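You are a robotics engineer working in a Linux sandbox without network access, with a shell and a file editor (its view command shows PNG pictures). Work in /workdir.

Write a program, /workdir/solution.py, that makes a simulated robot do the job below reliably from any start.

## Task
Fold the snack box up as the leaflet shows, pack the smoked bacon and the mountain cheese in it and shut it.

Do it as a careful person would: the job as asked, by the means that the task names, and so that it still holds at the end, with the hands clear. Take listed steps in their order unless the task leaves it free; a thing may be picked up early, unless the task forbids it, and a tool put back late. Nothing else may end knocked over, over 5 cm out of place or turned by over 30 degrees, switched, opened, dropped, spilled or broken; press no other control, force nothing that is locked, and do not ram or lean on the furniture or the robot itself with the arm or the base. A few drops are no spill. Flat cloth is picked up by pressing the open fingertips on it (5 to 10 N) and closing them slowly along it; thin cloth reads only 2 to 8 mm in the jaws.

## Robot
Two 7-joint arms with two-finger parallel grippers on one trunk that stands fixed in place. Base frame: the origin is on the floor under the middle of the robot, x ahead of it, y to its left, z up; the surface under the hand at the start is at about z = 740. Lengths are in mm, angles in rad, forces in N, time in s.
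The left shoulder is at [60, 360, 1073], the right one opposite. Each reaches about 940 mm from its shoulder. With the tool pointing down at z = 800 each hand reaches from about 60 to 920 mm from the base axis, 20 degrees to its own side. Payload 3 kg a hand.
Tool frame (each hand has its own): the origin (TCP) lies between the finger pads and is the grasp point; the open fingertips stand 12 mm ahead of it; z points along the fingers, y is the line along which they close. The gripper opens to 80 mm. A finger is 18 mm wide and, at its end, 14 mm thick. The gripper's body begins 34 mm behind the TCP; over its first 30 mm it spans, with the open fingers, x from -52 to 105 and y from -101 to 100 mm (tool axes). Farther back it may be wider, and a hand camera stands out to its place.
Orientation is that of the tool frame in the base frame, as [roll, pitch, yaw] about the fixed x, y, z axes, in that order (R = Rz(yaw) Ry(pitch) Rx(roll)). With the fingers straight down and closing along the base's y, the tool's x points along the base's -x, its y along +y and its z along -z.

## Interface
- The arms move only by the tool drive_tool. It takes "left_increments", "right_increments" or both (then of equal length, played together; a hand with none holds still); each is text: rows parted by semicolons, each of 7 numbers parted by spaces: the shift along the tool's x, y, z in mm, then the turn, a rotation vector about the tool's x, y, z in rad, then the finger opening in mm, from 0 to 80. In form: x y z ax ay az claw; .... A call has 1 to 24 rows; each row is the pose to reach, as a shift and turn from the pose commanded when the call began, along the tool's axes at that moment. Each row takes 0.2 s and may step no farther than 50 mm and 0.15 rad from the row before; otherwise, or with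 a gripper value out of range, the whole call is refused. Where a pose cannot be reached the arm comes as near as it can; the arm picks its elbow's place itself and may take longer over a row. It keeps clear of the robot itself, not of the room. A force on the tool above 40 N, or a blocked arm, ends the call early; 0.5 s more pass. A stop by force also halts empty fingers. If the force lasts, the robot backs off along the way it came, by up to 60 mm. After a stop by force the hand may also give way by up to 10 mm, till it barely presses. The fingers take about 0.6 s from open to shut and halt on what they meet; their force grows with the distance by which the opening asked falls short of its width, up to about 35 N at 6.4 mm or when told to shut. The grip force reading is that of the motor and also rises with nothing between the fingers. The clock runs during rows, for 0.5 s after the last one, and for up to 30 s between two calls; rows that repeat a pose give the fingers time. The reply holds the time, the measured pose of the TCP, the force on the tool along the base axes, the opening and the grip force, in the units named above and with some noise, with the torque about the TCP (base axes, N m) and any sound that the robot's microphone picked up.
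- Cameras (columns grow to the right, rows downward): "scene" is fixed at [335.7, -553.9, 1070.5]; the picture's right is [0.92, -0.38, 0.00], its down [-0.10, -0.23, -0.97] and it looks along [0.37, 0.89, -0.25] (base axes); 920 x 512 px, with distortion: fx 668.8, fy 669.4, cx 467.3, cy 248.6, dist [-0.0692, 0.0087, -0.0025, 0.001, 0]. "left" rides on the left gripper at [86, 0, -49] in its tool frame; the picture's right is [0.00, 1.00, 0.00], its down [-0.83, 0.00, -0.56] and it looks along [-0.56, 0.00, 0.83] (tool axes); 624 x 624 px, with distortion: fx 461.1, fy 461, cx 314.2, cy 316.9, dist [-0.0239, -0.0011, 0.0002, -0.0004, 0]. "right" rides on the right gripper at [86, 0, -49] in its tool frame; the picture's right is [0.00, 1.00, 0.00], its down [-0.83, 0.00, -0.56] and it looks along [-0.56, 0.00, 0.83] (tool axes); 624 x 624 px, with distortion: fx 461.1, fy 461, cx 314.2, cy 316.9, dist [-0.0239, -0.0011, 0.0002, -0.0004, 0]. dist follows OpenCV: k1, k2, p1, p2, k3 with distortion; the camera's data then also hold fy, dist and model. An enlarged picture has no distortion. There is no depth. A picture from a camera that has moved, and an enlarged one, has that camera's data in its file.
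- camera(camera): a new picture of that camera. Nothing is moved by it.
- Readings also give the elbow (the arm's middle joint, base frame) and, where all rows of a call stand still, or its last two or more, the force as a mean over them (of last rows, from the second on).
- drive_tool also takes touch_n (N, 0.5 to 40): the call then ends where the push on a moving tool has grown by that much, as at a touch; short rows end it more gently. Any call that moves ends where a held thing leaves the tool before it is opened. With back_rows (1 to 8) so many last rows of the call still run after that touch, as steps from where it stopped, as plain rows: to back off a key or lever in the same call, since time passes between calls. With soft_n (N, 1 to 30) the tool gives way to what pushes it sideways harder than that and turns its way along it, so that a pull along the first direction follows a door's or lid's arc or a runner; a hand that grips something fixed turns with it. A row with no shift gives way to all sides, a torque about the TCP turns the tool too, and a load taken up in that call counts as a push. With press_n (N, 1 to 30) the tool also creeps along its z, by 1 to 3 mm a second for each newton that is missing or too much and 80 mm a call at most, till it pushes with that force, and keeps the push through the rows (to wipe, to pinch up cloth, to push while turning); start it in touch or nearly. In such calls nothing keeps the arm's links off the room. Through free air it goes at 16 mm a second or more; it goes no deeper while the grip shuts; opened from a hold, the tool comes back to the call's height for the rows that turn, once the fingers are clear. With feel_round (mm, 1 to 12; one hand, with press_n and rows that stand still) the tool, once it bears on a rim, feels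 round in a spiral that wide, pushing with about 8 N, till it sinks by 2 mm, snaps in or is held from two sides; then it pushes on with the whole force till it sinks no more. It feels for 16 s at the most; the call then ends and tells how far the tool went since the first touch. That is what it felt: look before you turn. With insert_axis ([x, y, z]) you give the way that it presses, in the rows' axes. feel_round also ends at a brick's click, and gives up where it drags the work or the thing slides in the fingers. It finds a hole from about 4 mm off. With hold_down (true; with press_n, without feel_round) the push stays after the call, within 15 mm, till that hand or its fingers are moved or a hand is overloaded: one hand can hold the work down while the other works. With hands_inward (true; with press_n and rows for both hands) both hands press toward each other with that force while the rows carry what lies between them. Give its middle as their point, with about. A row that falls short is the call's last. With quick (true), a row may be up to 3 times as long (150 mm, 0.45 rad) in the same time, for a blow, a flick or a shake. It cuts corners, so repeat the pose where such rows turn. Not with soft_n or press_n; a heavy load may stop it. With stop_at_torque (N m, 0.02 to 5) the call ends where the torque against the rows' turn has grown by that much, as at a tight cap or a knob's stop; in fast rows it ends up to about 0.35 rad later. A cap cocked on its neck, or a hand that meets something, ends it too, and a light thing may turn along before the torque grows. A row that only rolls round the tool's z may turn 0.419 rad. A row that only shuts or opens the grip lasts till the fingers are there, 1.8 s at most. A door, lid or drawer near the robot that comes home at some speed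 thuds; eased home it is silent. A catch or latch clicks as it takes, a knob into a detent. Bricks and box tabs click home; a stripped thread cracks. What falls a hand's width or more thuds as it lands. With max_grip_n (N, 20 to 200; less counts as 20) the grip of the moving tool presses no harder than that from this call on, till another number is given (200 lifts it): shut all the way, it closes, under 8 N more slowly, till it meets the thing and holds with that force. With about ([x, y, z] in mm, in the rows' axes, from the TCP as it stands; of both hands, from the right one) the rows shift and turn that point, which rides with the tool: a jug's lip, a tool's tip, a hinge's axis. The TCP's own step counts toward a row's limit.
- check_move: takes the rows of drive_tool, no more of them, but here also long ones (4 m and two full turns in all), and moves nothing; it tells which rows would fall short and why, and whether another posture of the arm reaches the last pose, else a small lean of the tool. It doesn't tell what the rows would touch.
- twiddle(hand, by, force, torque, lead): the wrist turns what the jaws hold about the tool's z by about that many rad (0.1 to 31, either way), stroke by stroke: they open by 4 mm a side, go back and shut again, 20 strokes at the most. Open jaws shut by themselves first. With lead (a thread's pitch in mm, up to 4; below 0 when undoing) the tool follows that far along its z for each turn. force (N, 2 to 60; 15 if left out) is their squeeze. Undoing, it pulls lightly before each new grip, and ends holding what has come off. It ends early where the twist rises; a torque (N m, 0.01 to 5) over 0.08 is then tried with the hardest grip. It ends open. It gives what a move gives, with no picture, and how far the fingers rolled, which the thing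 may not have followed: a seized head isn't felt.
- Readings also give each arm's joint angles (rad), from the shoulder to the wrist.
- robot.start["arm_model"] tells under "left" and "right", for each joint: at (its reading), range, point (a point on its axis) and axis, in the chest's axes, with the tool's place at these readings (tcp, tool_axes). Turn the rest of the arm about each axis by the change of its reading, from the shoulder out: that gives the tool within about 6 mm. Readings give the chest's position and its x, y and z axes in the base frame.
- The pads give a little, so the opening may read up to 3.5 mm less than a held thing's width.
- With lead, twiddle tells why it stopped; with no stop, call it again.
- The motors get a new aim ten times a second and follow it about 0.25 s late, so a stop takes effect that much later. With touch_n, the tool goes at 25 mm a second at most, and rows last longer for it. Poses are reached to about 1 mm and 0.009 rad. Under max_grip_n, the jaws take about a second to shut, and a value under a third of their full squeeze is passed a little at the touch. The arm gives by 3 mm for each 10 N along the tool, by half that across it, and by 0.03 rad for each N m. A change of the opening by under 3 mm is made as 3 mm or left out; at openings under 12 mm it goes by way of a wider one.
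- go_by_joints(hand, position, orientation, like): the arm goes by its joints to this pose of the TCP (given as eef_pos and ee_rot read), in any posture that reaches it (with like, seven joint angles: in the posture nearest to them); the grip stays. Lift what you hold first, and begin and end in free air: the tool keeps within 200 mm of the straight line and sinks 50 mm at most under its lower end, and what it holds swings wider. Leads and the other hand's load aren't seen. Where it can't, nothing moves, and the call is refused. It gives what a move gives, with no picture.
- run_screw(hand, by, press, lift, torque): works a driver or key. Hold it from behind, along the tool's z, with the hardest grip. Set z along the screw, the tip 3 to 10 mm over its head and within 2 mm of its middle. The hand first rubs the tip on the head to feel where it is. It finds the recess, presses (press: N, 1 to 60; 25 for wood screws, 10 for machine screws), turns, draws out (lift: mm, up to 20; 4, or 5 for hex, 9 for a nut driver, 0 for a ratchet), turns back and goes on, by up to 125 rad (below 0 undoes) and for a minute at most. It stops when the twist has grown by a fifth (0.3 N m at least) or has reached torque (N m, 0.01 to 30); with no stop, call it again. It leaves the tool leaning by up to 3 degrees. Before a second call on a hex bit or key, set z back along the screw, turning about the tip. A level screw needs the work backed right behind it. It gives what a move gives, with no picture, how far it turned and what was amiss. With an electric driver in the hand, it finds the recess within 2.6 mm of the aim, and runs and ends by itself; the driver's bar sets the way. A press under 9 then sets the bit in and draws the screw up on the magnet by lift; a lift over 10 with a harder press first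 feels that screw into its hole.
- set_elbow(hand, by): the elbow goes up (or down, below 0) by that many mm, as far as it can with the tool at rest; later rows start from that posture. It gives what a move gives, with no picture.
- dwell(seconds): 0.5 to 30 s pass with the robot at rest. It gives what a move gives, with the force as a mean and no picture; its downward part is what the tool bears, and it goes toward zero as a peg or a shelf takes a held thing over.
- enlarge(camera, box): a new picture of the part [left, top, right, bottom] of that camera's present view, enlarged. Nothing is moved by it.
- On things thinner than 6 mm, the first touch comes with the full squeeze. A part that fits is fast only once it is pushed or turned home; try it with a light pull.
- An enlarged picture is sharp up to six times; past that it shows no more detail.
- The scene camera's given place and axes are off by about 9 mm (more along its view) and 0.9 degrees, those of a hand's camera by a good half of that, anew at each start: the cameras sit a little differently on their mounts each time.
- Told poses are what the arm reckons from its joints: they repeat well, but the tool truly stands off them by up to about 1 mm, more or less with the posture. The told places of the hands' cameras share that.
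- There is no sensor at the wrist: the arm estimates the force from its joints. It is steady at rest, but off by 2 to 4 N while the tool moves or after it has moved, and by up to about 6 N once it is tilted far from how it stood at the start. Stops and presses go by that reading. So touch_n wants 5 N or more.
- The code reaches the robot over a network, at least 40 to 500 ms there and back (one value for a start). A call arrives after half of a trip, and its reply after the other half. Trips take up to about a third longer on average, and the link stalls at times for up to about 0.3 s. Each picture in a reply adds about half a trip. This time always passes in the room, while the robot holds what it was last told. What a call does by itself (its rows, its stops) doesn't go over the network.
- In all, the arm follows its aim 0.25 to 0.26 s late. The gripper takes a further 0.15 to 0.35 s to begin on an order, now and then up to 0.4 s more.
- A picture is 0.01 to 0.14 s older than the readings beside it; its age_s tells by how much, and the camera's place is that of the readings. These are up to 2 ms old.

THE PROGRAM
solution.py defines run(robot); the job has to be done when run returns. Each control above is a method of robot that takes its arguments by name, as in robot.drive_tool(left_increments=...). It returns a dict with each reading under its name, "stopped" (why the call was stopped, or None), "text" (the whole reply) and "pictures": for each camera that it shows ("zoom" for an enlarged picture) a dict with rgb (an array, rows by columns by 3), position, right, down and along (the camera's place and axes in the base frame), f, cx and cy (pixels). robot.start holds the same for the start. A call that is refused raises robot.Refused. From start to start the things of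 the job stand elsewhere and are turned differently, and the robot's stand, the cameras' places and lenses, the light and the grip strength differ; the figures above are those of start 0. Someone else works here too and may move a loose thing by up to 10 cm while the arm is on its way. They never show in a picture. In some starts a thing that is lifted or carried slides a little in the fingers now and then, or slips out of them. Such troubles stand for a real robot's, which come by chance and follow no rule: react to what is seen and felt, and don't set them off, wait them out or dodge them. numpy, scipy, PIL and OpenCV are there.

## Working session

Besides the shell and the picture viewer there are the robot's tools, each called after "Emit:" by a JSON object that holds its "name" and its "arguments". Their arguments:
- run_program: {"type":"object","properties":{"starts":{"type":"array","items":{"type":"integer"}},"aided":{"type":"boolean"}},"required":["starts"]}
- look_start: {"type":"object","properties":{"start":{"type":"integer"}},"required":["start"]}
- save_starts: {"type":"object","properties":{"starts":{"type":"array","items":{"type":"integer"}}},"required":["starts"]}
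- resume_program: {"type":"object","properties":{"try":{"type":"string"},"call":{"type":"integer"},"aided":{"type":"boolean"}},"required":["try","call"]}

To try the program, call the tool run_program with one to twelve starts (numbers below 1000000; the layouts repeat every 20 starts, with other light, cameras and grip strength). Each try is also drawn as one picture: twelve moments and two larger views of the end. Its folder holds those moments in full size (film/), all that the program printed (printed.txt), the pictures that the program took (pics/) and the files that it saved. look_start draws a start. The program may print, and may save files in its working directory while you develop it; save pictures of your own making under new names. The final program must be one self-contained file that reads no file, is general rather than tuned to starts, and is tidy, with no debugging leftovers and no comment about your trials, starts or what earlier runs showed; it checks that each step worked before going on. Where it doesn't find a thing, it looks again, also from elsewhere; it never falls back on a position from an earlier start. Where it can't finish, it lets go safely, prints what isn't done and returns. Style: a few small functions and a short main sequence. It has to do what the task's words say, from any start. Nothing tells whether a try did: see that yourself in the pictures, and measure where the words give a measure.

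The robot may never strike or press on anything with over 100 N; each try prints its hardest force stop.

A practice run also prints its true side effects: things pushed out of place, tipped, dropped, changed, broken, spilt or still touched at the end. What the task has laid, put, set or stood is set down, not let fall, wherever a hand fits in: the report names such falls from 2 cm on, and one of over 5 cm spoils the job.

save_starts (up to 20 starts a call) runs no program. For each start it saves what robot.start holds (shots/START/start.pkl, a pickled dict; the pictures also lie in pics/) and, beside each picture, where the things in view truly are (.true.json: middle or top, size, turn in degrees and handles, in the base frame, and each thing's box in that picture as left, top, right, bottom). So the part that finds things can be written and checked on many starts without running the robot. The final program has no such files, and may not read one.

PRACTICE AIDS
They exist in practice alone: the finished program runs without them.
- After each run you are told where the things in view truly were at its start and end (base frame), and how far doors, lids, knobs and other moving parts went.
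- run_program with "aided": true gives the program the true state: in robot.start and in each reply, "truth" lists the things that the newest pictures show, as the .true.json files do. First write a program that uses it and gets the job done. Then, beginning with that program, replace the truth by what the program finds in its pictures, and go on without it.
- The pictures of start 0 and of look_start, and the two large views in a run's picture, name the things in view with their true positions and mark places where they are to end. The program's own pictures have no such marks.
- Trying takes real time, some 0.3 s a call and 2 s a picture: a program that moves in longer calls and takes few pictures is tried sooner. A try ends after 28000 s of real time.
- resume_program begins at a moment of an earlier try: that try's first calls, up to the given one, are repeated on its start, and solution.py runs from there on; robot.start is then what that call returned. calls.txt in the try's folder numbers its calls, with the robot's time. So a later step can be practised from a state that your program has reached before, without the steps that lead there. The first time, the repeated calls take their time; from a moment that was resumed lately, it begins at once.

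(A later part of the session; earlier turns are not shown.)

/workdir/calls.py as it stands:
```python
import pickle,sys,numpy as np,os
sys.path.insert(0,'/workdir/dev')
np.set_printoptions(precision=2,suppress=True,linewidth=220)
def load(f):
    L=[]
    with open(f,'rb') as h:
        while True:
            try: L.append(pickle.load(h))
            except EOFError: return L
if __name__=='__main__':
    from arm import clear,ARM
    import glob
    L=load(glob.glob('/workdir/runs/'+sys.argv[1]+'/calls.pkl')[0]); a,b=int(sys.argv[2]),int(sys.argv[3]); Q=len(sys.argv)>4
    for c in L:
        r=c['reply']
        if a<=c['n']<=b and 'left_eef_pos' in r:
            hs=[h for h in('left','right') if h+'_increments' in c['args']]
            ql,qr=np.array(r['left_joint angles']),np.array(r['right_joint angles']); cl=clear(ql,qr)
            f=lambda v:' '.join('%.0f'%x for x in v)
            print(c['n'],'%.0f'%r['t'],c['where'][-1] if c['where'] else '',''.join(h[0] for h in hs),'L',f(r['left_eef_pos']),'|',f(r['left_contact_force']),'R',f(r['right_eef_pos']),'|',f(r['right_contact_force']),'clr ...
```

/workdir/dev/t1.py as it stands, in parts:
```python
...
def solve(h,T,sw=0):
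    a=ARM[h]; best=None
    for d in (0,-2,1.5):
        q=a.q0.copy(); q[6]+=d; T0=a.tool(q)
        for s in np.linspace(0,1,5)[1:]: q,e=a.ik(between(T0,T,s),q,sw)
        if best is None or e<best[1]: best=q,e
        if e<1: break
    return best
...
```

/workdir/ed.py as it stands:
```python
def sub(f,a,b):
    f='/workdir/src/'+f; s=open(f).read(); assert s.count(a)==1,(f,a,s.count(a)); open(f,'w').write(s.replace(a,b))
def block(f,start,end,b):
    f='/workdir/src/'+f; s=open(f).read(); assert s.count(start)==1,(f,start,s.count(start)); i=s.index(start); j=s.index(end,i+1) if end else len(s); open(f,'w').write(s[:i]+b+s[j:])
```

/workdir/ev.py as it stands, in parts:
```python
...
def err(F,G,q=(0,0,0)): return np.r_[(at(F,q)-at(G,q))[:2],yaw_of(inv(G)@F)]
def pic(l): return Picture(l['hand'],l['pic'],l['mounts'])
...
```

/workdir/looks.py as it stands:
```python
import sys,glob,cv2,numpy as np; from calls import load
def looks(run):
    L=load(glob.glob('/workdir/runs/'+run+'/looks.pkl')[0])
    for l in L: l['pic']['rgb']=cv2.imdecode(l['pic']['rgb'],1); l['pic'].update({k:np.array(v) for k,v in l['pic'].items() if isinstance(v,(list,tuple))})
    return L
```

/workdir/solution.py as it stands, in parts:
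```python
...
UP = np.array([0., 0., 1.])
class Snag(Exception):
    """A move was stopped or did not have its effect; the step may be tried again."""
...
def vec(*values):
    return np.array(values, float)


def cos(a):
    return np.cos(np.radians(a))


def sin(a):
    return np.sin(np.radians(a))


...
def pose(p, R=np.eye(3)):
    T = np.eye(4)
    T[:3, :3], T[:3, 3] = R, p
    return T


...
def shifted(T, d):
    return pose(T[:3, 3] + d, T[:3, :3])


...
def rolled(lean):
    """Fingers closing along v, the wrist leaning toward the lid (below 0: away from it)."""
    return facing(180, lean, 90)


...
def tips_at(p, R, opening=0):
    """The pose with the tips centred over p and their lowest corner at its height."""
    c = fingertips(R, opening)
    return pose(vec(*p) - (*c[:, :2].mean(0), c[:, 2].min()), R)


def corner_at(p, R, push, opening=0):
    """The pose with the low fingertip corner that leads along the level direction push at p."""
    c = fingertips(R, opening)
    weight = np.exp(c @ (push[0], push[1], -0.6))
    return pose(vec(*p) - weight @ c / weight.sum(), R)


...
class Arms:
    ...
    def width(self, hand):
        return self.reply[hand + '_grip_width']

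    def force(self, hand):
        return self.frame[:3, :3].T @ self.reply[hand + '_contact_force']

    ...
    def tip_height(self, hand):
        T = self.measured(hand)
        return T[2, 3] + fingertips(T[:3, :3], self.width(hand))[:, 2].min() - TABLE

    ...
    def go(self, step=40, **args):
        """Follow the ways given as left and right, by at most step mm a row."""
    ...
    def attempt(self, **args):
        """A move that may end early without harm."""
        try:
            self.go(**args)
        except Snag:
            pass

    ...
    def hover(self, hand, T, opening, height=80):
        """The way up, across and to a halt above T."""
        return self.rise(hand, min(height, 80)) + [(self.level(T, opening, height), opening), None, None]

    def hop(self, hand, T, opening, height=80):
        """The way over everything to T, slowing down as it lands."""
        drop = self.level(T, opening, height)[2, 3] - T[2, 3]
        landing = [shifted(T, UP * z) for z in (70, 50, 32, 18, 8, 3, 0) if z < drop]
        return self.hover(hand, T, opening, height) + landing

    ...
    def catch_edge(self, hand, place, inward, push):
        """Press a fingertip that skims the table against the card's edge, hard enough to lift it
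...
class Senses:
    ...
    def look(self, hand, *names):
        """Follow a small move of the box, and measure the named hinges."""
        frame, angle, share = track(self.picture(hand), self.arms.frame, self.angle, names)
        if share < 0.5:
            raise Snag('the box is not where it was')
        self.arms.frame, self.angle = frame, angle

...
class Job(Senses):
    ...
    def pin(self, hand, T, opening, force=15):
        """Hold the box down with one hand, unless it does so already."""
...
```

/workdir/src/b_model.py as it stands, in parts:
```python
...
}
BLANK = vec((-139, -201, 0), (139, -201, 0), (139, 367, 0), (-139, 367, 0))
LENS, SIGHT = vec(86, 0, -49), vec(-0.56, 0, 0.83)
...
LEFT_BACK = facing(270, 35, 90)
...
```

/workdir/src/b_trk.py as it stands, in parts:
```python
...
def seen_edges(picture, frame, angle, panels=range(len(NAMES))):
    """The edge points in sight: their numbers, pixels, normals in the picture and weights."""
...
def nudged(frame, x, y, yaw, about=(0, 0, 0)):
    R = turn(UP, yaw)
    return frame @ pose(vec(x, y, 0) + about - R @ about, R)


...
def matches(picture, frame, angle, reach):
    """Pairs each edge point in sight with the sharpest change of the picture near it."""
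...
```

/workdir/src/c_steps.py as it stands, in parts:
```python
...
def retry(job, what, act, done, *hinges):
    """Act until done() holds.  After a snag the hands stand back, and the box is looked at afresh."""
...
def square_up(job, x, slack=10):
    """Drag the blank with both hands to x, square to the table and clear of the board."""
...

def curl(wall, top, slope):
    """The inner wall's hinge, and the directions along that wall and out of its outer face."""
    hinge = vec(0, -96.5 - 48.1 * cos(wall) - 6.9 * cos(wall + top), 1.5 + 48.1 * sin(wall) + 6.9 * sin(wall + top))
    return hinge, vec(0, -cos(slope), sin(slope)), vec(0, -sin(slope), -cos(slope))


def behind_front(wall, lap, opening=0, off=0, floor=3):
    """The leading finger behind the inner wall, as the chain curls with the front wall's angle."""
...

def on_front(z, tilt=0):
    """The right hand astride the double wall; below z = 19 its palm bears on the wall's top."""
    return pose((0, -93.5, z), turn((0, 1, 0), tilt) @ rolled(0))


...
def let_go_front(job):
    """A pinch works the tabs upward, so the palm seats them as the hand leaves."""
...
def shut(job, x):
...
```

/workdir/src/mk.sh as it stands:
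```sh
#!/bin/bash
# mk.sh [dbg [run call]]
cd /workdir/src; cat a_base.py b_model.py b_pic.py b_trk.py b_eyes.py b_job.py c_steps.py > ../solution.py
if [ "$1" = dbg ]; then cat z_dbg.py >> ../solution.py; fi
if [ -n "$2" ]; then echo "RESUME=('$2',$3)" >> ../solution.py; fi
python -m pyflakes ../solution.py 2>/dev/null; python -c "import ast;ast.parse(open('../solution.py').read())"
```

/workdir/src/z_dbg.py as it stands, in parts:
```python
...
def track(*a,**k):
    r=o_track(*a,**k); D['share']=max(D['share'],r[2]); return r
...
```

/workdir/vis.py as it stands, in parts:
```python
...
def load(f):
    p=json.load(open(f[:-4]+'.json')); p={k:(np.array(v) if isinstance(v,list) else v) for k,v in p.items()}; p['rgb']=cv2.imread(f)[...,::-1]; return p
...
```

```bash
cd /workdir && cat > fr2.py <<'E'
# chain angles through the front-wall step
import sys,glob,numpy as np; from calls import load
for d in sorted(sum((glob.glob('runs/'+g) for g in sys.argv[2:]),[])):
    try: C=load(d+'/calls.pkl')
    except FileNotFoundError: continue
    out=[]
    for c in C:
        w=c['where'][-1] if c['where'] else ''
        if w in sys.argv[1].split(',') and c['name']=='drive_tool':
            r=c['reply']; T={t['name'].replace('snack box ',''):t for t in r['truth']}; g=lambda n:'%.0f'%T[n]['now'] if n in T else '-'
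            if g('front wall') in('0','-0'): out.append('sides %s,%s'%(g('left side'),g('right side'))); continue
            out.append('%s,%s,%s e%.0f f%.0f,%.0f%s'%(g('front wall'),g('wall top'),g('inner wall'),max(T.get(n,{}).get('now',0) for n in('left front ear','right front ear')),*r['right_contact_force'][1:],'!' if r['stopped'] else '*' if 'click' in r['text'] else ''))
    if out: print(d[5:],' | '.join(out[:int(__import__('os').environ.get('N',6))]))
E
python fr2.py raise_front '06[0-4]_*'
```

```text
060_start0 sides 82,78 | 20,17,14 e85 f-6,3 | 4,2,0 e85 f0,1 | 49,48,13 e85 f-2,4 | 84,60,12 e96 f-0,7 | 39,29,2 e85 f1,1
060_start12 sides 82,82 | 17,20,14 e86 f-7,3 | 1,4,-0 e86 f-1,1 | 43,59,11 e86 f-4,4 | 77,72,10 e90 f-3,9 | 36,36,2 e86 f-2,2
060_start17 sides 82,78 | 20,18,14 e86 f-6,3 | 3,3,-0 e86 f0,2 | 46,54,12 e86 f-2,3 | 81,64,11 e96 f-1,7 | 38,32,2 e86 f1,2
060_start3 sides 82,78 | 16,24,14 e85 f-3,0 | sides -,- | 44,59,12 e85 f-2,2 | 81,67,9 e98 f-1,4 | 38,34,2 e85 f3,1
060_start6 sides 83,78 | 20,18,14 e85 f-7,1 | 4,3,0 e85 f0,3 | 50,48,12 e85 f-3,5 | 85,58,12 e97 f0,8 | 41,28,2 e85 f1,2
060_start8 sides 82,80 | 21,16,14 e85 f-6,2 | 3,1,-0 e85 f-0,-0 | 46,52,13 e85 f-2,0 | 80,66,11 e93 f-1,5 | 37,33,2 e85 f1,1
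061_start0 sides 81,79 | 22,15,14 e86 f-7,4 | 4,-0,-0 e86 f0,3 | 43,56,12 e86 f-3,2 | 76,70,11 e92 f0,8 | 36,35,2 e86 f0,-0
061_start12 sides 81,80 | 18,21,14 e86 f-6,3 | 2,5,-0 e86 f-1,2 | 47,52,13 e86 f-4,4 | 81,65,11 e93 f-3,10 | 38,32,2 e86 f-1,2
061_start19 sides 82,79 | 19,19,14 e86 f-6,0 | 3,4,-1 e86 f1,1 | 48,52,12 e86 f-4,2 | 81,65,11 e95 f-1,6 | 38,32,2 e86 f-0,-0
061_start5 sides 82,79 | 22,15,14 e86 f-7,2 | 4,0,-0 e86 f-0,-1 | 45,54,13 e86 f-4,1 | 79,68,11 e94 f-3,7 | 36,33,2 e86 f-2,0
061_start9 sides 82,80 | 20,17,14 e87 f-5,-1 | 4,3,0 e87 f-1,-2 | 50,46,12 e87 f-5,1 | 83,61,11 e94 f-3,4 | 40,30,2 e87 f-3,-1
062_start1 sides 81,79 | 18,22,14 e85 f-5,1 | 2,6,-0 e85 f-0,0 | 47,54,12 e85 f-3,3 | 82,64,11 e96 f-1,5 | 38,32,2 e85 f1,0
062_start10 sides 81,79 | 22,14,13 e85 f-8,2 | 4,-0,-0 e85 f-1,0 | 44,55,12 e85 f-4,4 | 77,70,10 e93 f-3,5 | 36,35,2 e85 f-2,-0
062_start13 sides 82,80 | 19,20,14 e86 f-5,0 | 2,4,-0 e86 f1,-1 | 48,52,12 e86 f-3,1 | 82,64,10 e95 f-2,5 | 39,32,2 e86 f1,-1
062_start14 sides 81,80 | 22,15,13 e86 f-7,-0 | 4,-1,-1 e86 f-1,-2 | 43,56,12 e86 f-4,1 | 76,70,11 e90 f-2,4 | 35,35,2 e86 f-1,-3
062_start2 sides 82,77 | 18,20,14 e85 f-6,4 | 3,5,0 e85 f-2,1 | 49,48,13 e85 f-2,3 | 84,61,11 e98 f-2,8 | 39,29,2 e85 f-1,1
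062_start4 sides 81,80 | 17,23,14 e86 f-4,0 | 1,6,-0 e86 f1,-1 | 45,55,13 e86 f-2,2 | 80,66,11 e93 f-1,6 | 38,33,2 e86 f-0,-1
062_start7 sides 82,79 | 18,20,14 e87 f-5,0 | 2,4,-0 e87 f0,1 | 47,54,12 e87 f-2,4 | 82,65,10 e95 f-0,7 | 39,32,2 e87 f0,1
062_start8 sides 81,79 | 20,18,14 e85 f-5,2 | 3,3,-0 e85 f-0,-0 | 48,51,12 e85 f-3,3 | 73,60,11 e86 f-0,2 | 73,60,11 e86 f-0,2
064_start2 sides 82,77 | 20,18,14 e85 f-7,2 | 4,4,1 e85 f1,0 | 64,25,9 e85 f-3,5 | 98,38,12 e138 f-7,4 | 47,16,2 e85 f-1,1
```

```bash
cd /workdir && cp -r src src_062 && python - <<'E'
from ed import *
block('c_steps.py','def curl(wall','def on_front(','''def behind_front(slope, r, opening=0, depth=4, floor=3):
    """The leading finger r along the inner wall, once the front has curled up to that wall's slope.
    It bears with its outer face, then with its outer corner, and past level with its inner one."""
    wall, top, _ = (np.interp(slope, CURL.sum(1), angles) for angles in CURL.cumsum(1).T)
    hinge = vec(0, -96.5 - 48.1 * cos(wall) - 6.9 * cos(top), 1.5 + 48.1 * sin(wall) + 6.9 * sin(top))
    along, inward = vec(0, -cos(slope), sin(slope)), vec(0, sin(slope), cos(slope))
    if slope < 90:
        p = hinge + 46.5 * along + (0, depth, r - 46.5)
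    else:
        p = hinge + r * along + (depth - 1.5) * inward + (0, 14 * (slope > 180), 0)
    return corner_at((0, p[1], max(p[2], floor)), rolled(0), (0, 1), opening)


def raise_front(job):
    """Lift the chain of front wall, wall top and inner wall until it stays curled.  The way is
    tight, or the front wall's crease alone would give."""
    arms, start = job.arms, behind_front(0, 45, depth=-6, floor=0)
    arms.go(right=arms.hover('right', start, 0, 120))
    job.look('right')
    squeeze, z = arms.catch_edge('right', lambda squeeze, z: shifted(start, (0, 6 + squeeze, z)), (0, 1, 0), 11)
    arms.go(right=[behind_front(a, 44, 0, np.interp(a, (0, 75), (squeeze, 2.5)), z) for a in np.arange(3, 53, 3.5)])
    arms.go(right=[shifted(start, UP * 30), shifted(start, UP * 4)], step=8)
    arms.go(right=[behind_front(a, 35.5) for a in range(12, 169, 6)], step=8)
    arms.go(right=[behind_front(150, 35.5), behind_front(130, 35.5), shifted(behind_front(130, 35.5), (0, -75, 0))], step=15)
    job.angle.update({'front wall': 34, 'wall top': 40, 'inner wall': 2})


def roll_front(job):
    """Stand the front wall up and roll the inner wall over the ears."""
    arms, start = job.arms, shifted(behind_front(130, 38.5, 52), (0, -75, 0))
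    arms.go(right=arms.hop('right', start, 52, 100), step=25)
    arms.go(right=[behind_front(a, 38.5, 52) for a in range(130, 161, 10)], step=10)
    arms.go(right=[behind_front(a, r, 52) for a, r in ((170, 38.5), (180, 38.5), (195, 25), (210, 27))], step=3)


def close_front(job):
    """Pinch the double wall shut.  The inner finger draws its wall upward, or the tabs jam on the base."""
    arms = job.arms
    for _ in range(4):
        for slope, r, opening in ((225, 33, 37), (240, 40, 32), (250, 38, 26), (260, 35, 20)):
            arms.go(right=[(behind_front(slope, r, opening), opening), None], step=4, max_grip_n=20)
        arms.go(right=[(on_front(25), 0), None, None] + rocking(25, 6))
        if 4 < arms.width('right') < 12:
            return
    raise Snag('the double wall does not close')


def rocking(z, tilt):
    return [on_front(z, a) for a in (tilt, tilt, -tilt, -tilt, 0, 0)]


def press_tabs(job):
    """Press the tabs home with the palm, rocking so that the pads slip, until they click."""
    arms, z = job.arms, 14
    for tilt in (4, 4, 4, 4, 6, 6):
        arms.attempt(right=rocking(z, tilt), step=4)
        if 'click' in arms.heard:
            return
        z = max(2, z - np.clip((29 - arms.force('right')[2]) / 2, 0, 4))
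    raise Snag('the tabs do not click home')


def fold_front(job, x):
    def act():
        flat = job.angle['front wall'] + job.angle['wall top'] < 55
        if flat:
            square_up(job, x, 20)
        job.pin('left', tips_at((0, 125, 3), LEFT_BACK, 80), 80, 17)
        if flat:
            raise_front(job)
        job.arms.heard = ''
        roll_front(job)
        close_front(job)
        press_tabs(job)
        job.angle.update({'front wall': 89.5, 'wall top': 88, 'inner wall': 91.5, 'far side': 89.3, 'near side': 89.3,
                          'far front ear': 89.6, 'near front ear': 89.6})

    retry(job, 'the front wall', act, lambda: job.angle['inner wall'] > 85, 'front wall', 'wall top')
    let_go_front(job)


''')
sub('b_model.py',"BLANK = vec(","""# the angles of front wall, wall top and inner wall as they curl up together
CURL = vec((0, 0, 0), (8, 10, 9), (19, 19, 14), (26, 45, 12), (34, 60, 12), (50, 68, 12), (66, 74, 12), (78, 78, 12),
           (81, 85, 22), (86, 90, 34), (89, 90, 46), (89, 90, 61), (89, 62, 109))
BLANK = vec(""")
E
src/mk.sh dbg 062_start2 133; echo "STOP='the front wall'" >> solution.py
```

```text
(no output)
```

Emit:
{"name": "resume_program", "arguments": {"try": "062_start2", "call": 133, "aided": true}}

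```text
start 2: the program ran to its end; ended at 429 s after 51 calls; force stops 1, the hardest at 46 N; side effects: snack box front is still touched; snack box inner is still touched; snack box back is still touched; picture: runs/065_start2/film.png
truly, at the start (base frame, mm): snack box middle [618.0, 142.0, 741.0], turned -12.0 degrees; smoked bacon middle [556.0, -183.0, 757.0], turned 94.0 degrees; snack box inside top [618.0, 144.0, 743.0], turned -12.0 degrees; mountain cheese middle [648.0, -176.0, 757.0], turned 94.0 degrees; snack box back wall middle [642.0, 261.0, 741.0], turned to -0.0 degrees (shut 90.0, open 0.0); snack box left back ear middle [529.0, 284.0, 741.0], turned to 0.0 degrees (shut 90.0, open 0.0); snack box left side middle [504.0, 166.0, 741.0], turned to 0.0 degrees (shut 90.0, open 0.0); snack box lid middle [666.0, 374.0, 741.0], turned to 0.0 degrees (shut 90.0, open 0.0); snack box left lid wing middle [563.0, 398.0, 741.0], turned to 0.0 degrees (shut 90.0, open 0.0); picnic board middle [602.0, -180.0, 744.0], turned 94.0 degrees; snack box right back ear middle [755.0, 236.0, 741.0], turned to 0.0 degrees (shut 90.0, open 0.0); snack box right side middle [731.0, 119.0, 741.0], turned to 0.0 degrees (shut 90.0, open 0.0); snack box front wall middle [593.0, 24.0, 741.0], turned to -0.0 degrees (shut 90.0, open 0.0); snack box right lid wing middle [770.0, 355.0, 741.0], turned to 0.0 degrees (shut 90.0, open 0.0); snack box left front ear middle [479.0, 46.0, 741.0], turned to -0.0 degrees (shut 90.0, open 0.0); snack box wall top middle [587.0, -3.0, 741.0], turned to -0.0 degrees (shut 90.0, open 0.0)
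truly, at the end (base frame, mm): snack box middle [525.0, 155.0, 741.0], turned -3.0 degrees; smoked bacon middle [556.0, -183.0, 757.0], turned 94.0 degrees; snack box inside top [526.0, 157.0, 743.0], turned -3.0 degrees; mountain cheese middle [648.0, -176.0, 757.0], turned 94.0 degrees; snack box front wall middle [521.0, 59.0, 766.0], turned to 90.1 degrees (shut 90.0, open 0.0); snack box inner wall middle [521.0, 65.0, 767.0], turned to 100.5 degrees (shut 90.0, open 0.0); snack box back wall middle [531.0, 276.0, 741.0], turned to -0.0 degrees (shut 90.0, open 0.0); snack box wall top middle [521.0, 62.0, 790.0], turned to 80.0 degrees (shut 90.0, open 0.0); snack box right front ear middle [584.0, 59.0, 766.0], turned to 89.7 degrees (shut 90.0, open 0.0); snack box left front ear middle [458.0, 65.0, 766.0], turned to 89.7 degrees (shut 90.0, open 0.0); snack box right back ear middle [595.0, 248.0, 766.0], turned to 83.5 degrees (shut 90.0, open 0.0); snack box left back ear middle [465.0, 255.0, 766.0], turned to 83.4 degrees (shut 90.0, open 0.0); snack box lid middle [537.0, 391.0, 741.0], turned to 0.0 degrees (shut 90.0, open 0.0); snack box right side middle [617.0, 151.0, 766.0], turned to 88.8 degrees (shut 90.0, open 0.0); snack box left side middle [434.0, 160.0, 766.0], turned to 88.8 degrees (shut 90.0, open 0.0); snack box right lid wing middle [643.0, 389.0, 742.0], turned to 0.1 degrees (shut 90.0, open 0.0)
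truly, parts that move: snack box back wall turns from 90 (shut) to 0 (open) degrees: -0 at the start, -0 to 2.6 on the way, -0 at the end; snack box left back ear turns from 90 (shut) to 0 (open) degrees: 0 at the start, 0 to 83.5 on the way, 83.4 at the end; snack box left side turns from 90 (shut) to 0 (open) degrees: 0 at the start, 0 to 90.7 on the way, 88.8 at the end; snack box lid turns from 90 (shut) to 0 (open) degrees: 0 at the start, 0 to 0.1 on the way, 0 at the end; snack box left lid wing turns from 90 (shut) to 0 (open) degrees: 0 at the start, 0 to 0.1 on the way, 0.1 at the end; snack box right back ear turns from 90 (shut) to 0 (open) degrees: 0 at the start, 0 to 83.6 on the way, 83.5 at the end; snack box right side turns from 90 (shut) to 0 (open) degrees: 0 at the start, 0 to 91.7 on the way, 88.8 at the end; snack box front wall turns from 90 (shut) to 0 (open) degrees: -0 at the start, -0 to 90.9 on the way, 90.1 at the end
  c154 fold_front/close_front stopped in row 3 (right hand): the force on the tool passed its limit at 46 N
the front wall: stopped in row 3 (right hand): the force on the tool passed its limit at 46 N (the readings are from after the stop); the commanded pose is now the measured one
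379 c161 #1 find 0.78 fw=46(50) wt=54(48)
  c184 fold_front/press_tabs heard: click, click
steps: fw c133
```

```bash
cd /workdir; N=40 python fr2.py raise_front,roll_front,close_front,press_tabs '065*'
```

```text
065_start2 sides 82,77 | 19,18,14 e85 f-7,3 | 4,4,1 e85 f0,0 | 57,79,11 e85 f-3,4 | 76,82,10 e109 f-0,7 | 35,43,1 e85 f0,2 | 35,43,1 e85 f-0,1 | 78,76,8 e96 f-2,6 | 89,89,10 e111 f-9,28 | 90,87,8 e105 f-1,6! | 50,48,1 e85 f-1,2 | 88,68,5 e100 f-2,5 | 91,86,21 e104 f-9,21 | 91,83,30 e102 f-8,32 | 90,98,52 e91 f2,7 | 89,97,62 e90 f7,2 | 89,96,63 e90 f13,2 | 89,91,70 e90 f-2,4 | 87,83,55 e89 f-1,2 | 88,86,65 e90 f1,2 | 88,88,72 e90 f2,0 | 89,88,76 e90 f10,-1 | 90,69,106 e90 f-5,3 | 87,70,71 e89 f0,2 | 88,74,79 e89 f1,2 | 88,75,88 e90 f2,0 | 89,75,95 e90 f8,-1 | 90,75,105 e90 f-3,2 | 90,80,100 e90 f-8,18*
```

```bash
cd /workdir && python - <<'E'
from ed import *
block('b_model.py',"CURL = vec(","BLANK = vec(","""CURL = vec((0, 0, 0), (8, 10, 9), (19, 19, 14), (27, 43, 12), (36, 53, 12), (50, 57, 11), (70, 56, 10), (87, 54, 9),
           (88, 75, 17), (89, 82, 39), (89, 90, 61), (89, 62, 109))
""")
block('c_steps.py',"    arms.go(right=[behind_front(a, 35.5) for a in range(12, 169, 6)], step=8)","def rocking(",'''    arms.go(right=[behind_front(a, 35.5) for a in range(12, 151, 6)], step=8)
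    arms.go(right=[behind_front(a, 35.5) for a in (135, 120, 105)] + [shifted(behind_front(105, 35.5), (0, -50, 0))], step=15)
    job.angle.update({'front wall': 37, 'wall top': 35, 'inner wall': 2})


def roll_front(job):
    """Stand the front wall up, and only then roll the inner wall over: it would drag the ears along."""
    arms = job.arms
    arms.go(right=arms.hop('right', shifted(behind_front(105, 40, 52), (0, -50, 0)), 52, 100), step=25)
    arms.go(right=[behind_front(a, 40, 52) for a in range(105, 151, 9)], step=10)
    arms.go(right=[behind_front(a, r, 52) for a, r in ((165, 40), (180, 40), (195, 26))], step=3)
    arms.go(right=[behind_front(210, 26.5, 52)], step=3)


def close_front(job):
    """Pinch the double wall shut.  Its tabs drag on the base, so that takes a few goes."""
    arms = job.arms
    for _ in range(4):
        way = [(behind_front(a, r, opening), opening) for a, r, opening in ((225, 32, 36), (240, 40, 30), (250, 39, 23))]
        arms.go(right=[item for stage in way for item in (stage, None, None)], step=4, max_grip_n=20)
        arms.go(right=[(on_front(25), 0), None, None] + rocking(25, 6))
        if 4 < arms.width('right') < 14:
            return
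    raise Snag('the double wall does not close')


''')
E
src/mk.sh dbg 062_start2 133; echo "STOP='the front wall'" >> solution.py
```

```text
(no output)
```

Emit:
{"name": "resume_program", "arguments": {"try": "062_start2", "call": 133, "aided": true}}

```text
start 2: the program ran to its end; ended at 679 s after 131 calls; force stops 2, the hardest at 48 N; side effects: none; picture: runs/066_start2/film.png
truly, at the start (base frame, mm): snack box middle [618.0, 142.0, 741.0], turned -12.0 degrees; smoked bacon middle [556.0, -183.0, 757.0], turned 94.0 degrees; snack box inside top [618.0, 144.0, 743.0], turned -12.0 degrees; mountain cheese middle [648.0, -176.0, 757.0], turned 94.0 degrees; snack box back wall middle [642.0, 261.0, 741.0], turned to -0.0 degrees (shut 90.0, open 0.0); snack box left back ear middle [529.0, 284.0, 741.0], turned to 0.0 degrees (shut 90.0, open 0.0); snack box left side middle [504.0, 166.0, 741.0], turned to 0.0 degrees (shut 90.0, open 0.0); snack box lid middle [666.0, 374.0, 741.0], turned to 0.0 degrees (shut 90.0, open 0.0); snack box left lid wing middle [563.0, 398.0, 741.0], turned to 0.0 degrees (shut 90.0, open 0.0); picnic board middle [602.0, -180.0, 744.0], turned 94.0 degrees; snack box right back ear middle [755.0, 236.0, 741.0], turned to 0.0 degrees (shut 90.0, open 0.0); snack box right side middle [731.0, 119.0, 741.0], turned to 0.0 degrees (shut 90.0, open 0.0); snack box front wall middle [593.0, 24.0, 741.0], turned to -0.0 degrees (shut 90.0, open 0.0); snack box right lid wing middle [770.0, 355.0, 741.0], turned to 0.0 degrees (shut 90.0, open 0.0); snack box left front ear middle [479.0, 46.0, 741.0], turned to -0.0 degrees (shut 90.0, open 0.0); snack box wall top middle [587.0, -3.0,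 741.0], turned to -0.0 degrees (shut 90.0, open 0.0)
truly, at the end (base frame, mm): snack box middle [526.0, 167.0, 742.0], turned -2.0 degrees; smoked bacon middle [556.0, -183.0, 757.0], turned 94.0 degrees; snack box inside top [526.0, 168.0, 743.0], turned -2.0 degrees; mountain cheese middle [648.0, -176.0, 757.0], turned 94.0 degrees; snack box lid flap middle [537.0, 514.0, 742.0], turned to 0.0 degrees (shut 90.0, open 0.0); snack box inner wall middle [522.0, 43.0, 786.0], turned to 26.0 degrees (shut 90.0, open 0.0); snack box wall top middle [521.0, 27.0, 765.0], turned to 79.6 degrees (shut 90.0, open 0.0); picnic board middle [602.0, -180.0, 744.0], turned 94.0 degrees; snack box front wall middle [522.0, 48.0, 751.0], turned to 24.0 degrees (shut 90.0, open 0.0); snack box right front ear middle [591.0, 68.0, 772.0], turned to 84.8 degrees (shut 90.0, open 0.0); snack box left front ear middle [455.0, 73.0, 771.0], turned to 84.5 degrees (shut 90.0, open 0.0); snack box lid middle [533.0, 403.0, 741.0], turned to 0.0 degrees (shut 90.0, open 0.0); snack box right lid wing middle [639.0, 402.0, 742.0], turned to 0.1 degrees (shut 90.0, open 0.0); snack box left lid wing middle [428.0, 409.0, 742.0], turned to 0.1 degrees (shut 90.0, open 0.0); snack box right side middle [623.0, 163.0, 765.0], turned to 76.3 degrees (shut 90.0, open 0.0); snack box left side middle [430.0, 170.0, 765.0], turned to 79.1 degrees (shut 90.0, open 0.0)
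truly, parts that move: snack box back wall turns from 90 (shut) to 0 (open) degrees: -0 at the start, -0 to 0.1 on the way, -0 at the end; snack box left back ear turns from 90 (shut) to 0 (open) degrees: 0 at the start, 0 to 83.5 on the way, 83.3 at the end; snack box left side turns from 90 (shut) to 0 (open) degrees: 0 at the start, 0 to 90 on the way, 79.1 at the end; snack box lid turns from 90 (shut) to 0 (open) degrees: 0 at the start, 0 to 0.1 on the way, 0 at the end; snack box left lid wing turns from 90 (shut) to 0 (open) degrees: 0 at the start, 0 to 0.1 on the way, 0.1 at the end; snack box right back ear turns from 90 (shut) to 0 (open) degrees: 0 at the start, 0 to 83.6 on the way, 83.4 at the end; snack box right side turns from 90 (shut) to 0 (open) degrees: 0 at the start, 0 to 90 on the way, 76.3 at the end; snack box front wall turns from 90 (shut) to 0 (open) degrees: -0 at the start, -0 to 91.6 on the way, 24 at the end
  c155 fold_front/close_front stopped in row 2 (right hand): the force on the tool passed its limit at 43 N
the front wall: stopped in row 2 (right hand): the force on the tool passed its limit at 43 N (the readings are from after the stop); the commanded pose is now the measured one
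380 c162 #1 find 0.78 fw=46(51) wt=61(38) iw=2(20)
  c171 fold_front/close_front stopped in row 13 (right hand): the held thing left the tool
the front wall: stopped in row 13 (right hand): the held thing left the tool; the commanded pose is now the measured one
426 c178 #2 find 0.79 fw=47(51) wt=83(53) iw=2(31)
  c187 fold_front/close_front stopped in row 7 (right hand): the force on the tool passed its limit at 48 N
the front wall: stopped in row 7 (right hand): the force on the tool passed its limit at 48 N (the readings are from after the stop); the commanded pose is now the measured one
471 c194 #3 find 0.80 moved [ 0.5 11.6  1. ] fw=35(40) wt=84(57) iw=2(26)
the front wall: the double wall does not close
537 c217 #4 find 0.70 fw=31(26) wt=95(78)
the front wall: the double wall does not close
602 c239 #5 find 0.70 fw=31(24) wt=96(79)
the front wall: the double wall does not close
667 c261 #6 find 0.70 fw=31(24) wt=96(80)
Not done: the front wall, and all that follows it.
steps: fw c133
```

```bash
cd /workdir; N=40 python fr2.py raise_front,roll_front,close_front,press_tabs '066*'
```

```text
066_start2 sides 82,77 | 19,16,14 e85 f-8,4 | 4,2,1 e85 f1,0 | 58,68,11 e85 f-3,4 | 78,68,10 e96 f-3,4 | 36,36,2 e85 f-1,1 | 36,36,2 e85 f-1,0 | 92,54,5 e104 f-3,1 | 92,53,41 e107 f-10,23 | 91,55,44 e106 f-9,32 | 85,68,33 e90 f-1,5! | 51,38,20 e85 f-1,2 | 87,48,23 e91 f-1,0 | 88,73,38 e93 f1,7 | 88,84,39 e91 f0,7 | 89,96,63 e90 f-1,2! | 51,53,31 e85 f-1,1 | 51,53,32 e85 f-1,2 | 43,75,37 e84 f-3,8 | 35,84,35 e84 f-7,14 | 31,91,30 e87 f-4,4! | 40,57,26 e85 f-2,1 | 40,57,26 e85 f-1,2 | 30,84,34 e85 f-1,6 | 23,90,34 e88 f-3,9 | 11,130,42 e106 f-1,3 | 11,129,44 e106 f-1,3 | 10,129,41 e104 f-1,2 | 10,130,43 e105 f-1,2 | 10,130,41 e104 f1,3 | 10,129,43 e105 f1,3 | 9,130,40 e104 f1,3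 | 10,131,42 e105 f-0,1 | 26,78,26 e85 f-2,2 | 26,78,26 e85 f-2,1 | 20,93,29 e85 f-1,2 | 13,99,31 e85 f-0,3 | 9,132,39 e105 f-4,4 | 10,133,41 e106 f-0,4 | 9,131,40 e104 f1,3
```

```bash
cd /workdir && python - <<'E'
from ed import *
block('b_model.py',"CURL = vec(","BLANK = vec(","""CURL = vec((0, 0, 0), (8, 10, 9), (19, 19, 14), (27, 43, 12), (36, 53, 12), (50, 57, 11), (70, 55, 10), (92, 50, 9),
           (87, 57, 10), (87, 88, 25), (90, 90, 50), (90, 90, 90))
""")
block('c_steps.py','def behind_front(','def rocking(','''def curl(slope):
    """The inner wall's hinge when that wall has this slope, the directions along the wall and
    into its outer face, and how the right hand leans for it."""
    wall, top, _ = (np.interp(slope, CURL.sum(1), angles) for angles in CURL.cumsum(1).T)
    hinge = vec(0, -96.5 - 48.1 * cos(wall) - 6.9 * cos(top), 1.5 + 48.1 * sin(wall) + 6.9 * sin(top))
    R = rolled(-np.interp(slope, (85, 140, 160, 200, 245), (0, 32, 32, 25, 0)))
    return hinge, vec(0, -cos(slope), sin(slope)), vec(0, sin(slope), cos(slope)), R


def behind_front(slope, lap, opening=0, depth=4, floor=3):
    """The leading finger behind the inner wall, lap short of its edge."""
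    hinge, along, inward, R = curl(slope)
    p = hinge + 46.5 * along + ((0, depth, -lap) if slope < 90 else (depth - 1.5) * inward - lap * along)
    return corner_at((0, p[1], max(p[2], floor)), R, (0, 1), opening)


def astride(slope, r, slack):
    """One finger r along the inner wall, the other just outside the front wall."""
    hinge, along, inward, R = curl(slope)
    inner, across = hinge + r * along + inward * np.interp(slope, (154, 180), (-0.5, 1.5)), R[:, 1]
    opening = (inner[1] + 98 + slack) / across[1]
    return [(pose(inner - across * opening / 2 - R[:, 2] * 12, R), opening), None, None]


def raise_front(job):
    """Lift the chain of front wall, wall top and inner wall until it stays curled."""
    arms, start = job.arms, behind_front(0, 1.5, depth=-6, floor=0)
    arms.go(right=arms.hover('right', start, 0, 120))
    job.look('right')
    squeeze, z = arms.catch_edge('right', lambda squeeze, z: shifted(start, (0, 6 + squeeze, z)), (0, 1, 0), 11)
    arms.go(right=[behind_front(a, 2.5, 0, np.interp(a, (0, 75), (squeeze, 2.5)), z) for a in np.arange(3, 53, 3.5)])
    arms.go(right=[shifted(start, UP * 30), shifted(start, UP * 4)], step=8)
    arms.go(right=[behind_front(a, 11) for a in range(12, 151, 6)], step=8)
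    arms.go(right=[behind_front(a, 11) for a in (135, 120, 105)] + [shifted(behind_front(105, 11), (0, -50, 0))], step=15)
    job.angle.update({'front wall': 37, 'wall top': 35, 'inner wall': 2})


def roll_front(job):
    """Stand the front wall up and roll the inner wall over between the fingers.  The wall is
    eased back before that, or it would hold the ears under the inner wall like a prop."""
    arms = job.arms
    arms.go(right=arms.hop('right', shifted(behind_front(105, 11, 52), (0, -50, 0)), 52, 100), step=25)
    arms.go(right=[behind_front(a, 11, 52) for a in range(105, 151, 9)], step=8)
    arms.go(right=astride(151, 34, 6) + astride(154, 32.5, 5) + astride(168, 32.5, 4), step=5, max_grip_n=20)
    for slope in (182, 196):
        arms.attempt(right=astride(slope, 32, 3), step=3)


def close_front(job):
    """Pinch the double wall shut.  Its tabs drag on the base, so that can take a few goes."""
    arms = job.arms
    for _ in range(5):
        for slope, r in ((210, 31), (225, 31), (240, 40), (250, 40)):
            arms.attempt(right=astride(slope, r, 1), step=4)
        arms.attempt(right=[(on_front(23), 0), None, None] + rocking(23, 6))
        if 4 < arms.width('right') < 14 and arms.tip_height('right') < 20:
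            return
    raise Snag('the double wall does not close')


''')
E
src/mk.sh dbg 062_start2 133; echo "STOP='the front wall'" >> solution.py
```

```text
(no output)
```

Emit:
{"name": "resume_program", "arguments": {"try": "062_start2", "call": 133, "aided": true}}

```text
start 2: the program ran to its end; ended at 386 s after 33 calls; force stops 0; side effects: snack box front is still touched; snack box inner is still touched; snack box back is still touched; picture: runs/067_start2/film.png
truly, at the start (base frame, mm): snack box middle [618.0, 142.0, 741.0], turned -12.0 degrees; smoked bacon middle [556.0, -183.0, 757.0], turned 94.0 degrees; snack box inside top [618.0, 144.0, 743.0], turned -12.0 degrees; mountain cheese middle [648.0, -176.0, 757.0], turned 94.0 degrees; snack box back wall middle [642.0, 261.0, 741.0], turned to -0.0 degrees (shut 90.0, open 0.0); snack box left back ear middle [529.0, 284.0, 741.0], turned to 0.0 degrees (shut 90.0, open 0.0); snack box left side middle [504.0, 166.0, 741.0], turned to 0.0 degrees (shut 90.0, open 0.0); snack box lid middle [666.0, 374.0, 741.0], turned to 0.0 degrees (shut 90.0, open 0.0); snack box left lid wing middle [563.0, 398.0, 741.0], turned to 0.0 degrees (shut 90.0, open 0.0); picnic board middle [602.0, -180.0, 744.0], turned 94.0 degrees; snack box right back ear middle [755.0, 236.0, 741.0], turned to 0.0 degrees (shut 90.0, open 0.0); snack box right side middle [731.0, 119.0, 741.0], turned to 0.0 degrees (shut 90.0, open 0.0); snack box front wall middle [593.0, 24.0, 741.0], turned to -0.0 degrees (shut 90.0, open 0.0); snack box right lid wing middle [770.0, 355.0, 741.0], turned to 0.0 degrees (shut 90.0, open 0.0); snack box left front ear middle [479.0, 46.0, 741.0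], turned to -0.0 degrees (shut 90.0, open 0.0); snack box wall top middle [587.0, -3.0, 741.0], turned to -0.0 degrees (shut 90.0, open 0.0)
truly, at the end (base frame, mm): snack box middle [526.0, 153.0, 742.0], turned -4.0 degrees; smoked bacon middle [556.0, -183.0, 757.0], turned 94.0 degrees; mountain cheese middle [648.0, -176.0, 757.0], turned 94.0 degrees; snack box front wall middle [519.0, 56.0, 766.0], turned to 89.9 degrees (shut 90.0, open 0.0); snack box inner wall middle [520.0, 63.0, 767.0], turned to 100.4 degrees (shut 90.0, open 0.0); snack box back wall middle [534.0, 273.0, 742.0], turned to -0.0 degrees (shut 90.0, open 0.0); snack box wall top middle [520.0, 60.0, 790.0], turned to 80.1 degrees (shut 90.0, open 0.0); snack box left back ear middle [467.0, 253.0, 766.0], turned to 83.2 degrees (shut 90.0, open 0.0); snack box right back ear middle [597.0, 245.0, 766.0], turned to 83.3 degrees (shut 90.0, open 0.0); snack box lid middle [542.0, 389.0, 741.0], turned to 0.0 degrees (shut 90.0, open 0.0); snack box right side middle [618.0, 147.0, 766.0], turned to 88.8 degrees (shut 90.0, open 0.0); snack box left side middle [434.0, 159.0, 766.0], turned to 88.8 degrees (shut 90.0, open 0.0); snack box left lid wing middle [436.0, 399.0, 742.0], turned to 0.1 degrees (shut 90.0, open 0.0); snack box right lid wing middle [647.0, 385.0, 742.0], turned to 0.1 degrees (shut 90.0, open 0.0); snack box lid flap middle [549.0, 499.0, 742.0], turned to 0.0 degrees (shut 90.0, open 0.0); picnic board middle [602.0, -180.0, 744.0], turned 94.0 degrees
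truly, parts that move: snack box back wall turns from 90 (shut) to 0 (open) degrees: -0 at the start, -0 to -0 on the way, -0 at the end; snack box left back ear turns from 90 (shut) to 0 (open) degrees: 0 at the start, 0 to 83.5 on the way, 83.2 at the end; snack box left side turns from 90 (shut) to 0 (open) degrees: 0 at the start, 0 to 90 on the way, 88.8 at the end; snack box lid turns from 90 (shut) to 0 (open) degrees: 0 at the start, 0 to 0.1 on the way, 0 at the end; snack box left lid wing turns from 90 (shut) to 0 (open) degrees: 0 at the start, 0 to 0.1 on the way, 0.1 at the end; snack box right back ear turns from 90 (shut) to 0 (open) degrees: 0 at the start, 0 to 83.6 on the way, 83.3 at the end; snack box right side turns from 90 (shut) to 0 (open) degrees: 0 at the start, 0 to 91.7 on the way, 88.8 at the end; snack box front wall turns from 90 (shut) to 0 (open) degrees: -0 at the start, -0 to 92.6 on the way, 89.9 at the end
  c157 fold_front/close_front stopped in row 4 (right hand): the held thing left the tool
  c166 fold_front/press_tabs heard: click, click
steps: fw c133
```

```bash
cd /workdir; N=40 python fr2.py raise_front,roll_front,close_front,press_tabs '067*'
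```

```text
067_start2 sides 82,77 | 20,16,14 e85 f-8,3 | 5,2,1 e85 f1,-0 | 62,64,10 e85 f-2,4 | 87,62,8 e103 f-2,8 | 41,34,2 e85 f-1,0 | 41,34,2 e85 f-1,1 | 93,55,5 e109 f-4,3 | 88,66,11 e101 f-1,5 | 88,82,12 e102 f-0,5 | 87,94,13 e98 f0,8 | 87,90,24 e97 f2,14 | 87,88,39 e89 f1,4! | 89,97,56 e90 f2,4 | 89,96,63 e90 f3,6 | 89,88,74 e90 f-2,7 | 86,76,56 e89 f1,2 | 87,81,64 e89 f2,4 | 88,88,67 e90 f-1,1 | 89,90,72 e90 f2,3 | 90,73,108 e90 f-2,6 | 90,80,100 e90 f-1,17*
```

```bash
cd /workdir; cat ev3.py ev.py; nproc
```

```text
from ev import *
import glob
rng=np.random.default_rng(1); good=[]; badd=[]
for r in sys.argv[1:]:
    L=looks(r)
    for i,l in enumerate(L):
        if l['tag']!='look' or l['names'] or l['frame'] is None: continue
        P=pic(l); F0,A0=l['prior']; w=l['where'][2]
        good.append((w,track(P,F0,A0)[2]))
        for k in range(4):
            a=rng.choice([0,90,180,270,rng.uniform(0,360),rng.uniform(0,360)]); d=rng.uniform(20,100)
            F,A,sh=track(P,nudged(l['frame'],d*cos(a),d*sin(a),rng.choice([0,0,rng.normal()*6])),A0)
            if np.abs(err(F,l['frame'],(0,50,0))[:2]).max()>6: badd.append((w,sh,d,a))
for w in sorted({g[0] for g in good}):
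    print(w,'good',np.percentile([g[1] for g in good if g[0]==w],(0,25,50,100))*100,'moved',np.percentile([g[1] for g in badd if g[0]==w],(50,75,90,100))*100)
import sys,time; sys.path.insert(0,'/workdir')
from looks import *
exec(''.join(open('/workdir/src/%s.py'%n).read() for n in ('a_base','b_model','b_pic','b_trk','b_eyes')))
np.set_printoptions(precision=1,suppress=True,linewidth=200)
ab=lambda n:''.join(w[0] for w in n.split())+('g' if 'wing' in n else '')
def err(F,G,q=(0,0,0)): return np.r_[(at(F,q)-at(G,q))[:2],yaw_of(inv(G)@F)]
def pic(l): return Picture(l['hand'],l['pic'],l['mounts'])
def draw(P,F,A,W=624,tag=''):
    im=P.data['rgb'][...,::-1].copy()
    if F is not None:
        c,px,n,w=seen_edges(P,F,A)
        for p,k in zip(px,w): cv2.circle(im,tuple(np.int32(p*16)),18,(0,255,0) if k>.5 else (255,0,255),-1,cv2.LINE_AA,4)
    im=cv2.resize(im,(W,W),interpolation=cv2.INTER_AREA); cv2.putText(im,str(tag),(3,20),0,.6,(0,255,255),2); return im
def sheet(ims,cols,f='/workdir/view/m.png'):
    ims=list(ims)
    while len(ims)%cols: ims.append(ims[0]*0)
    cv2.imwrite(f,np.vstack([np.hstack(ims[i:i+cols]) for i in range(0,len(ims),cols)]))
2
```

```bash
cd /workdir && cat > ev4.py <<'E'
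# plain vs directional share, good and moved
from ev import *
import ev,pickle
rng=np.random.default_rng(1); out=[]
def shares(P,F,A):
    c,px,n,w=matches(P,F,A,2); W=seen_edges(P,F,A)[3]
    return w.sum()/max(W.sum(),20), np.linalg.eigvals(np.linalg.solve((n.T*W)@n+0.5*np.eye(2),(n.T*w)@n)).real.min()
for r in sys.argv[2:]:
    for i,l in enumerate(looks(r)):
        if l['tag'] not in('look','find') or l['frame'] is None: continue
        P=pic(l); F0,A0=l['prior']; w=l['where'][2 if l['tag']=='look' else 1]+('+' if l['names'] else ''); span=12 if l['tag']=='look' else 20
        F,A,_=track(P,F0,A0,l['names'],span)
        if np.abs(err(F,l['frame'],(0,50,0))[:2]).max()<6: out.append((w,1,r,i,*shares(P,F,A)))
        a=rng.choice([0,90,180,270,rng.uniform(0,360),rng.uniform(0,360)]); d=rng.uniform(20,100)
        F,A,_=track(P,nudged(l['frame'],d*cos(a),d*sin(a),rng.choice([0,0,rng.normal()*6])),A,l['names'][:1],span)
        if np.abs(err(F,l['frame'],(0,50,0))[:2]).max()>6: out.append((w,0,r,i,*shares(P,F,A)))
pickle.dump(out,open(sys.argv[1],'wb'))
E
export OMP_NUM_THREADS=1; (timeout 550 python ev4.py /tmp/a.pkl 062_start1 062_start2 062_start4 062_start7 061_start0 061_start5 &  timeout 550 python ev4.py /tmp/b.pkl 062_start10 062_start13 062_start14 061_start9 061_start12 061_start19; wait); python - <<'E'
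import pickle,numpy as np
np.set_printoptions(precision=0,suppress=True)
o=pickle.load(open('/tmp/a.pkl','rb'))+pickle.load(open('/tmp/b.pkl','rb'))
for w in sorted({g[0] for g in o}):
    G=np.array([g[4:] for g in o if g[0]==w and g[1]])*100; B=np.array([g[4:] for g in o if g[0]==w and not g[1]])*100
    print('%-14s'%w,len(G),'plain good',np.percentile(G[:,0],(0,10,50)),'bad',np.percentile(B[:,0],(50,90,100)),'| dir good',np.percentile(G[:,1],(0,10,50)),'bad',np.percentile(B[:,1],(50,90,100)))
E
```

```text
act            33 plain good [61. 78. 85.] bad [19. 36. 42.] | dir good [55. 65. 82.] bad [ 5. 11. 28.]
find_box       23 plain good [54. 78. 83.] bad [28. 35. 46.] | dir good [52. 67. 73.] bad [ 6. 16. 20.]
find_box+      26 plain good [67. 72. 78.] bad [38. 58. 63.] | dir good [64. 68. 76.] bad [22. 46. 57.]
is_shut+       12 plain good [73. 73. 76.] bad [37. 47. 49.] | dir good [65. 66. 69.] bad [24. 40. 44.]
let_go_front   41 plain good [62. 66. 69.] bad [26. 35. 50.] | dir good [56. 62. 68.] bad [ 6. 29. 40.]
lift_panel     75 plain good [69. 78. 88.] bad [15. 31. 51.] | dir good [58. 74. 82.] bad [ 5. 20. 37.]
lift_panel+    61 plain good [61. 63. 76.] bad [41. 63. 69.] | dir good [ 2. 44. 73.] bad [ 7. 31. 63.]
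pinch_front    29 plain good [62. 64. 70.] bad [28. 40. 54.] | dir good [55. 59. 67.] bad [ 8. 26. 51.]
raise_front    12 plain good [76. 77. 81.] bad [14. 32. 41.] | dir good [74. 75. 78.] bad [ 7. 15. 24.]
turn_ear+      96 plain good [59. 63. 77.] bad [22. 45. 65.] | dir good [45. 55. 67.] bad [ 8. 21. 46.]
```

```bash
cd /workdir && python calls.py 061_start0 193 195 q; python calls.py 061_start0 213 215 q; python - <<'E'
from calls import load
import numpy as np
for run in ('062_start14','062_start1','061_start12'):
    p=None
    for c in load('runs/%s/calls.pkl'%run):
        T={t['name']:t for t in c['reply'].get('truth',[])}
        if 'picnic board' in T:
            q=np.array(T['picnic board']['centre'])
            if p is not None and np.abs(q-p).max()>0.9: print(run,c['n'],c['where'],q-p)
            p=q
E
```

```text
193 432 hold r L 563 554 885 | 1 -1 1 R 554 328 758 | 2 2 10 clr 109(7,7) [-0.23  0.29 -0.17  2.2   0.32  0.74 -0.63] [0.85 1.3  0.14 0.94 0.58 0.49 1.96] sw -3 -8
194 435 lift_panel l L 712 477 885 | -1 0 2 R 554 328 758 | 2 2 10 clr 133(7,7) [-0.17  0.7  -0.19  1.55  0.74  1.24  0.86] [0.85 1.3  0.14 0.94 0.58 0.48 1.96] sw -7 -8
213 483 hold r L 559 555 884 | 0 -1 1 R 571 330 758 | 3 5 19 clr 108(7,7) [-0.25  0.29 -0.16  2.21  0.3   0.74 -0.62] [0.84 1.39 0.12 0.78 0.55 0.57 1.99] sw -3 -7
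214 486 lift_panel l L 413 478 886 | -0 1 2 R 571 330 758 | 2 4 19 clr 131(7,5) [-0.25  0.02 -0.28  2.6   0.66  0.97  0.56] [0.84 1.39 0.12 0.78 0.55 0.57 1.99] sw -0 -7
062_start14 242 ['crease_lid', 'crease', 'slide_box', 'let_go_front'] [ 1. -1.  0.]
062_start14 245 ['crease_lid', 'crease', 'slide_box', 'let_go_front'] [-1. -1.  0.]
062_start14 293 ['raise_lid', 'pinch_front'] [-2.  7.  0.]
062_start14 302 ['raise_lid', 'let_go_front'] [  1. -12.   0.]
062_start1 230 ['crease_lid', 'crease', 'slide_box', 'let_go_front'] [ 0. -3.  0.]
062_start1 290 ['raise_lid', 'pinch_front'] [0. 3. 0.]
062_start1 299 ['raise_lid', 'let_go_front'] [ 0. -3.  0.]
061_start12 202 ['crease_lid', 'crease', 'slide_box', 'let_go_front'] [ 2. -3.  0.]
061_start12 233 ['crease_lid', 'crease', 'slide_box', 'pinch_front'] [0. 1. 0.]
061_start12 235 ['crease_lid', 'crease', 'slide_box', 'let_go_front'] [ 0. -1.  0.]
061_start12 238 ['crease_lid', 'crease', 'slide_box', 'let_go_front'] [ 0. -1.  0.]
061_start12 295 ['raise_lid', 'let_go_front'] [ 1. -7.  0.]
```

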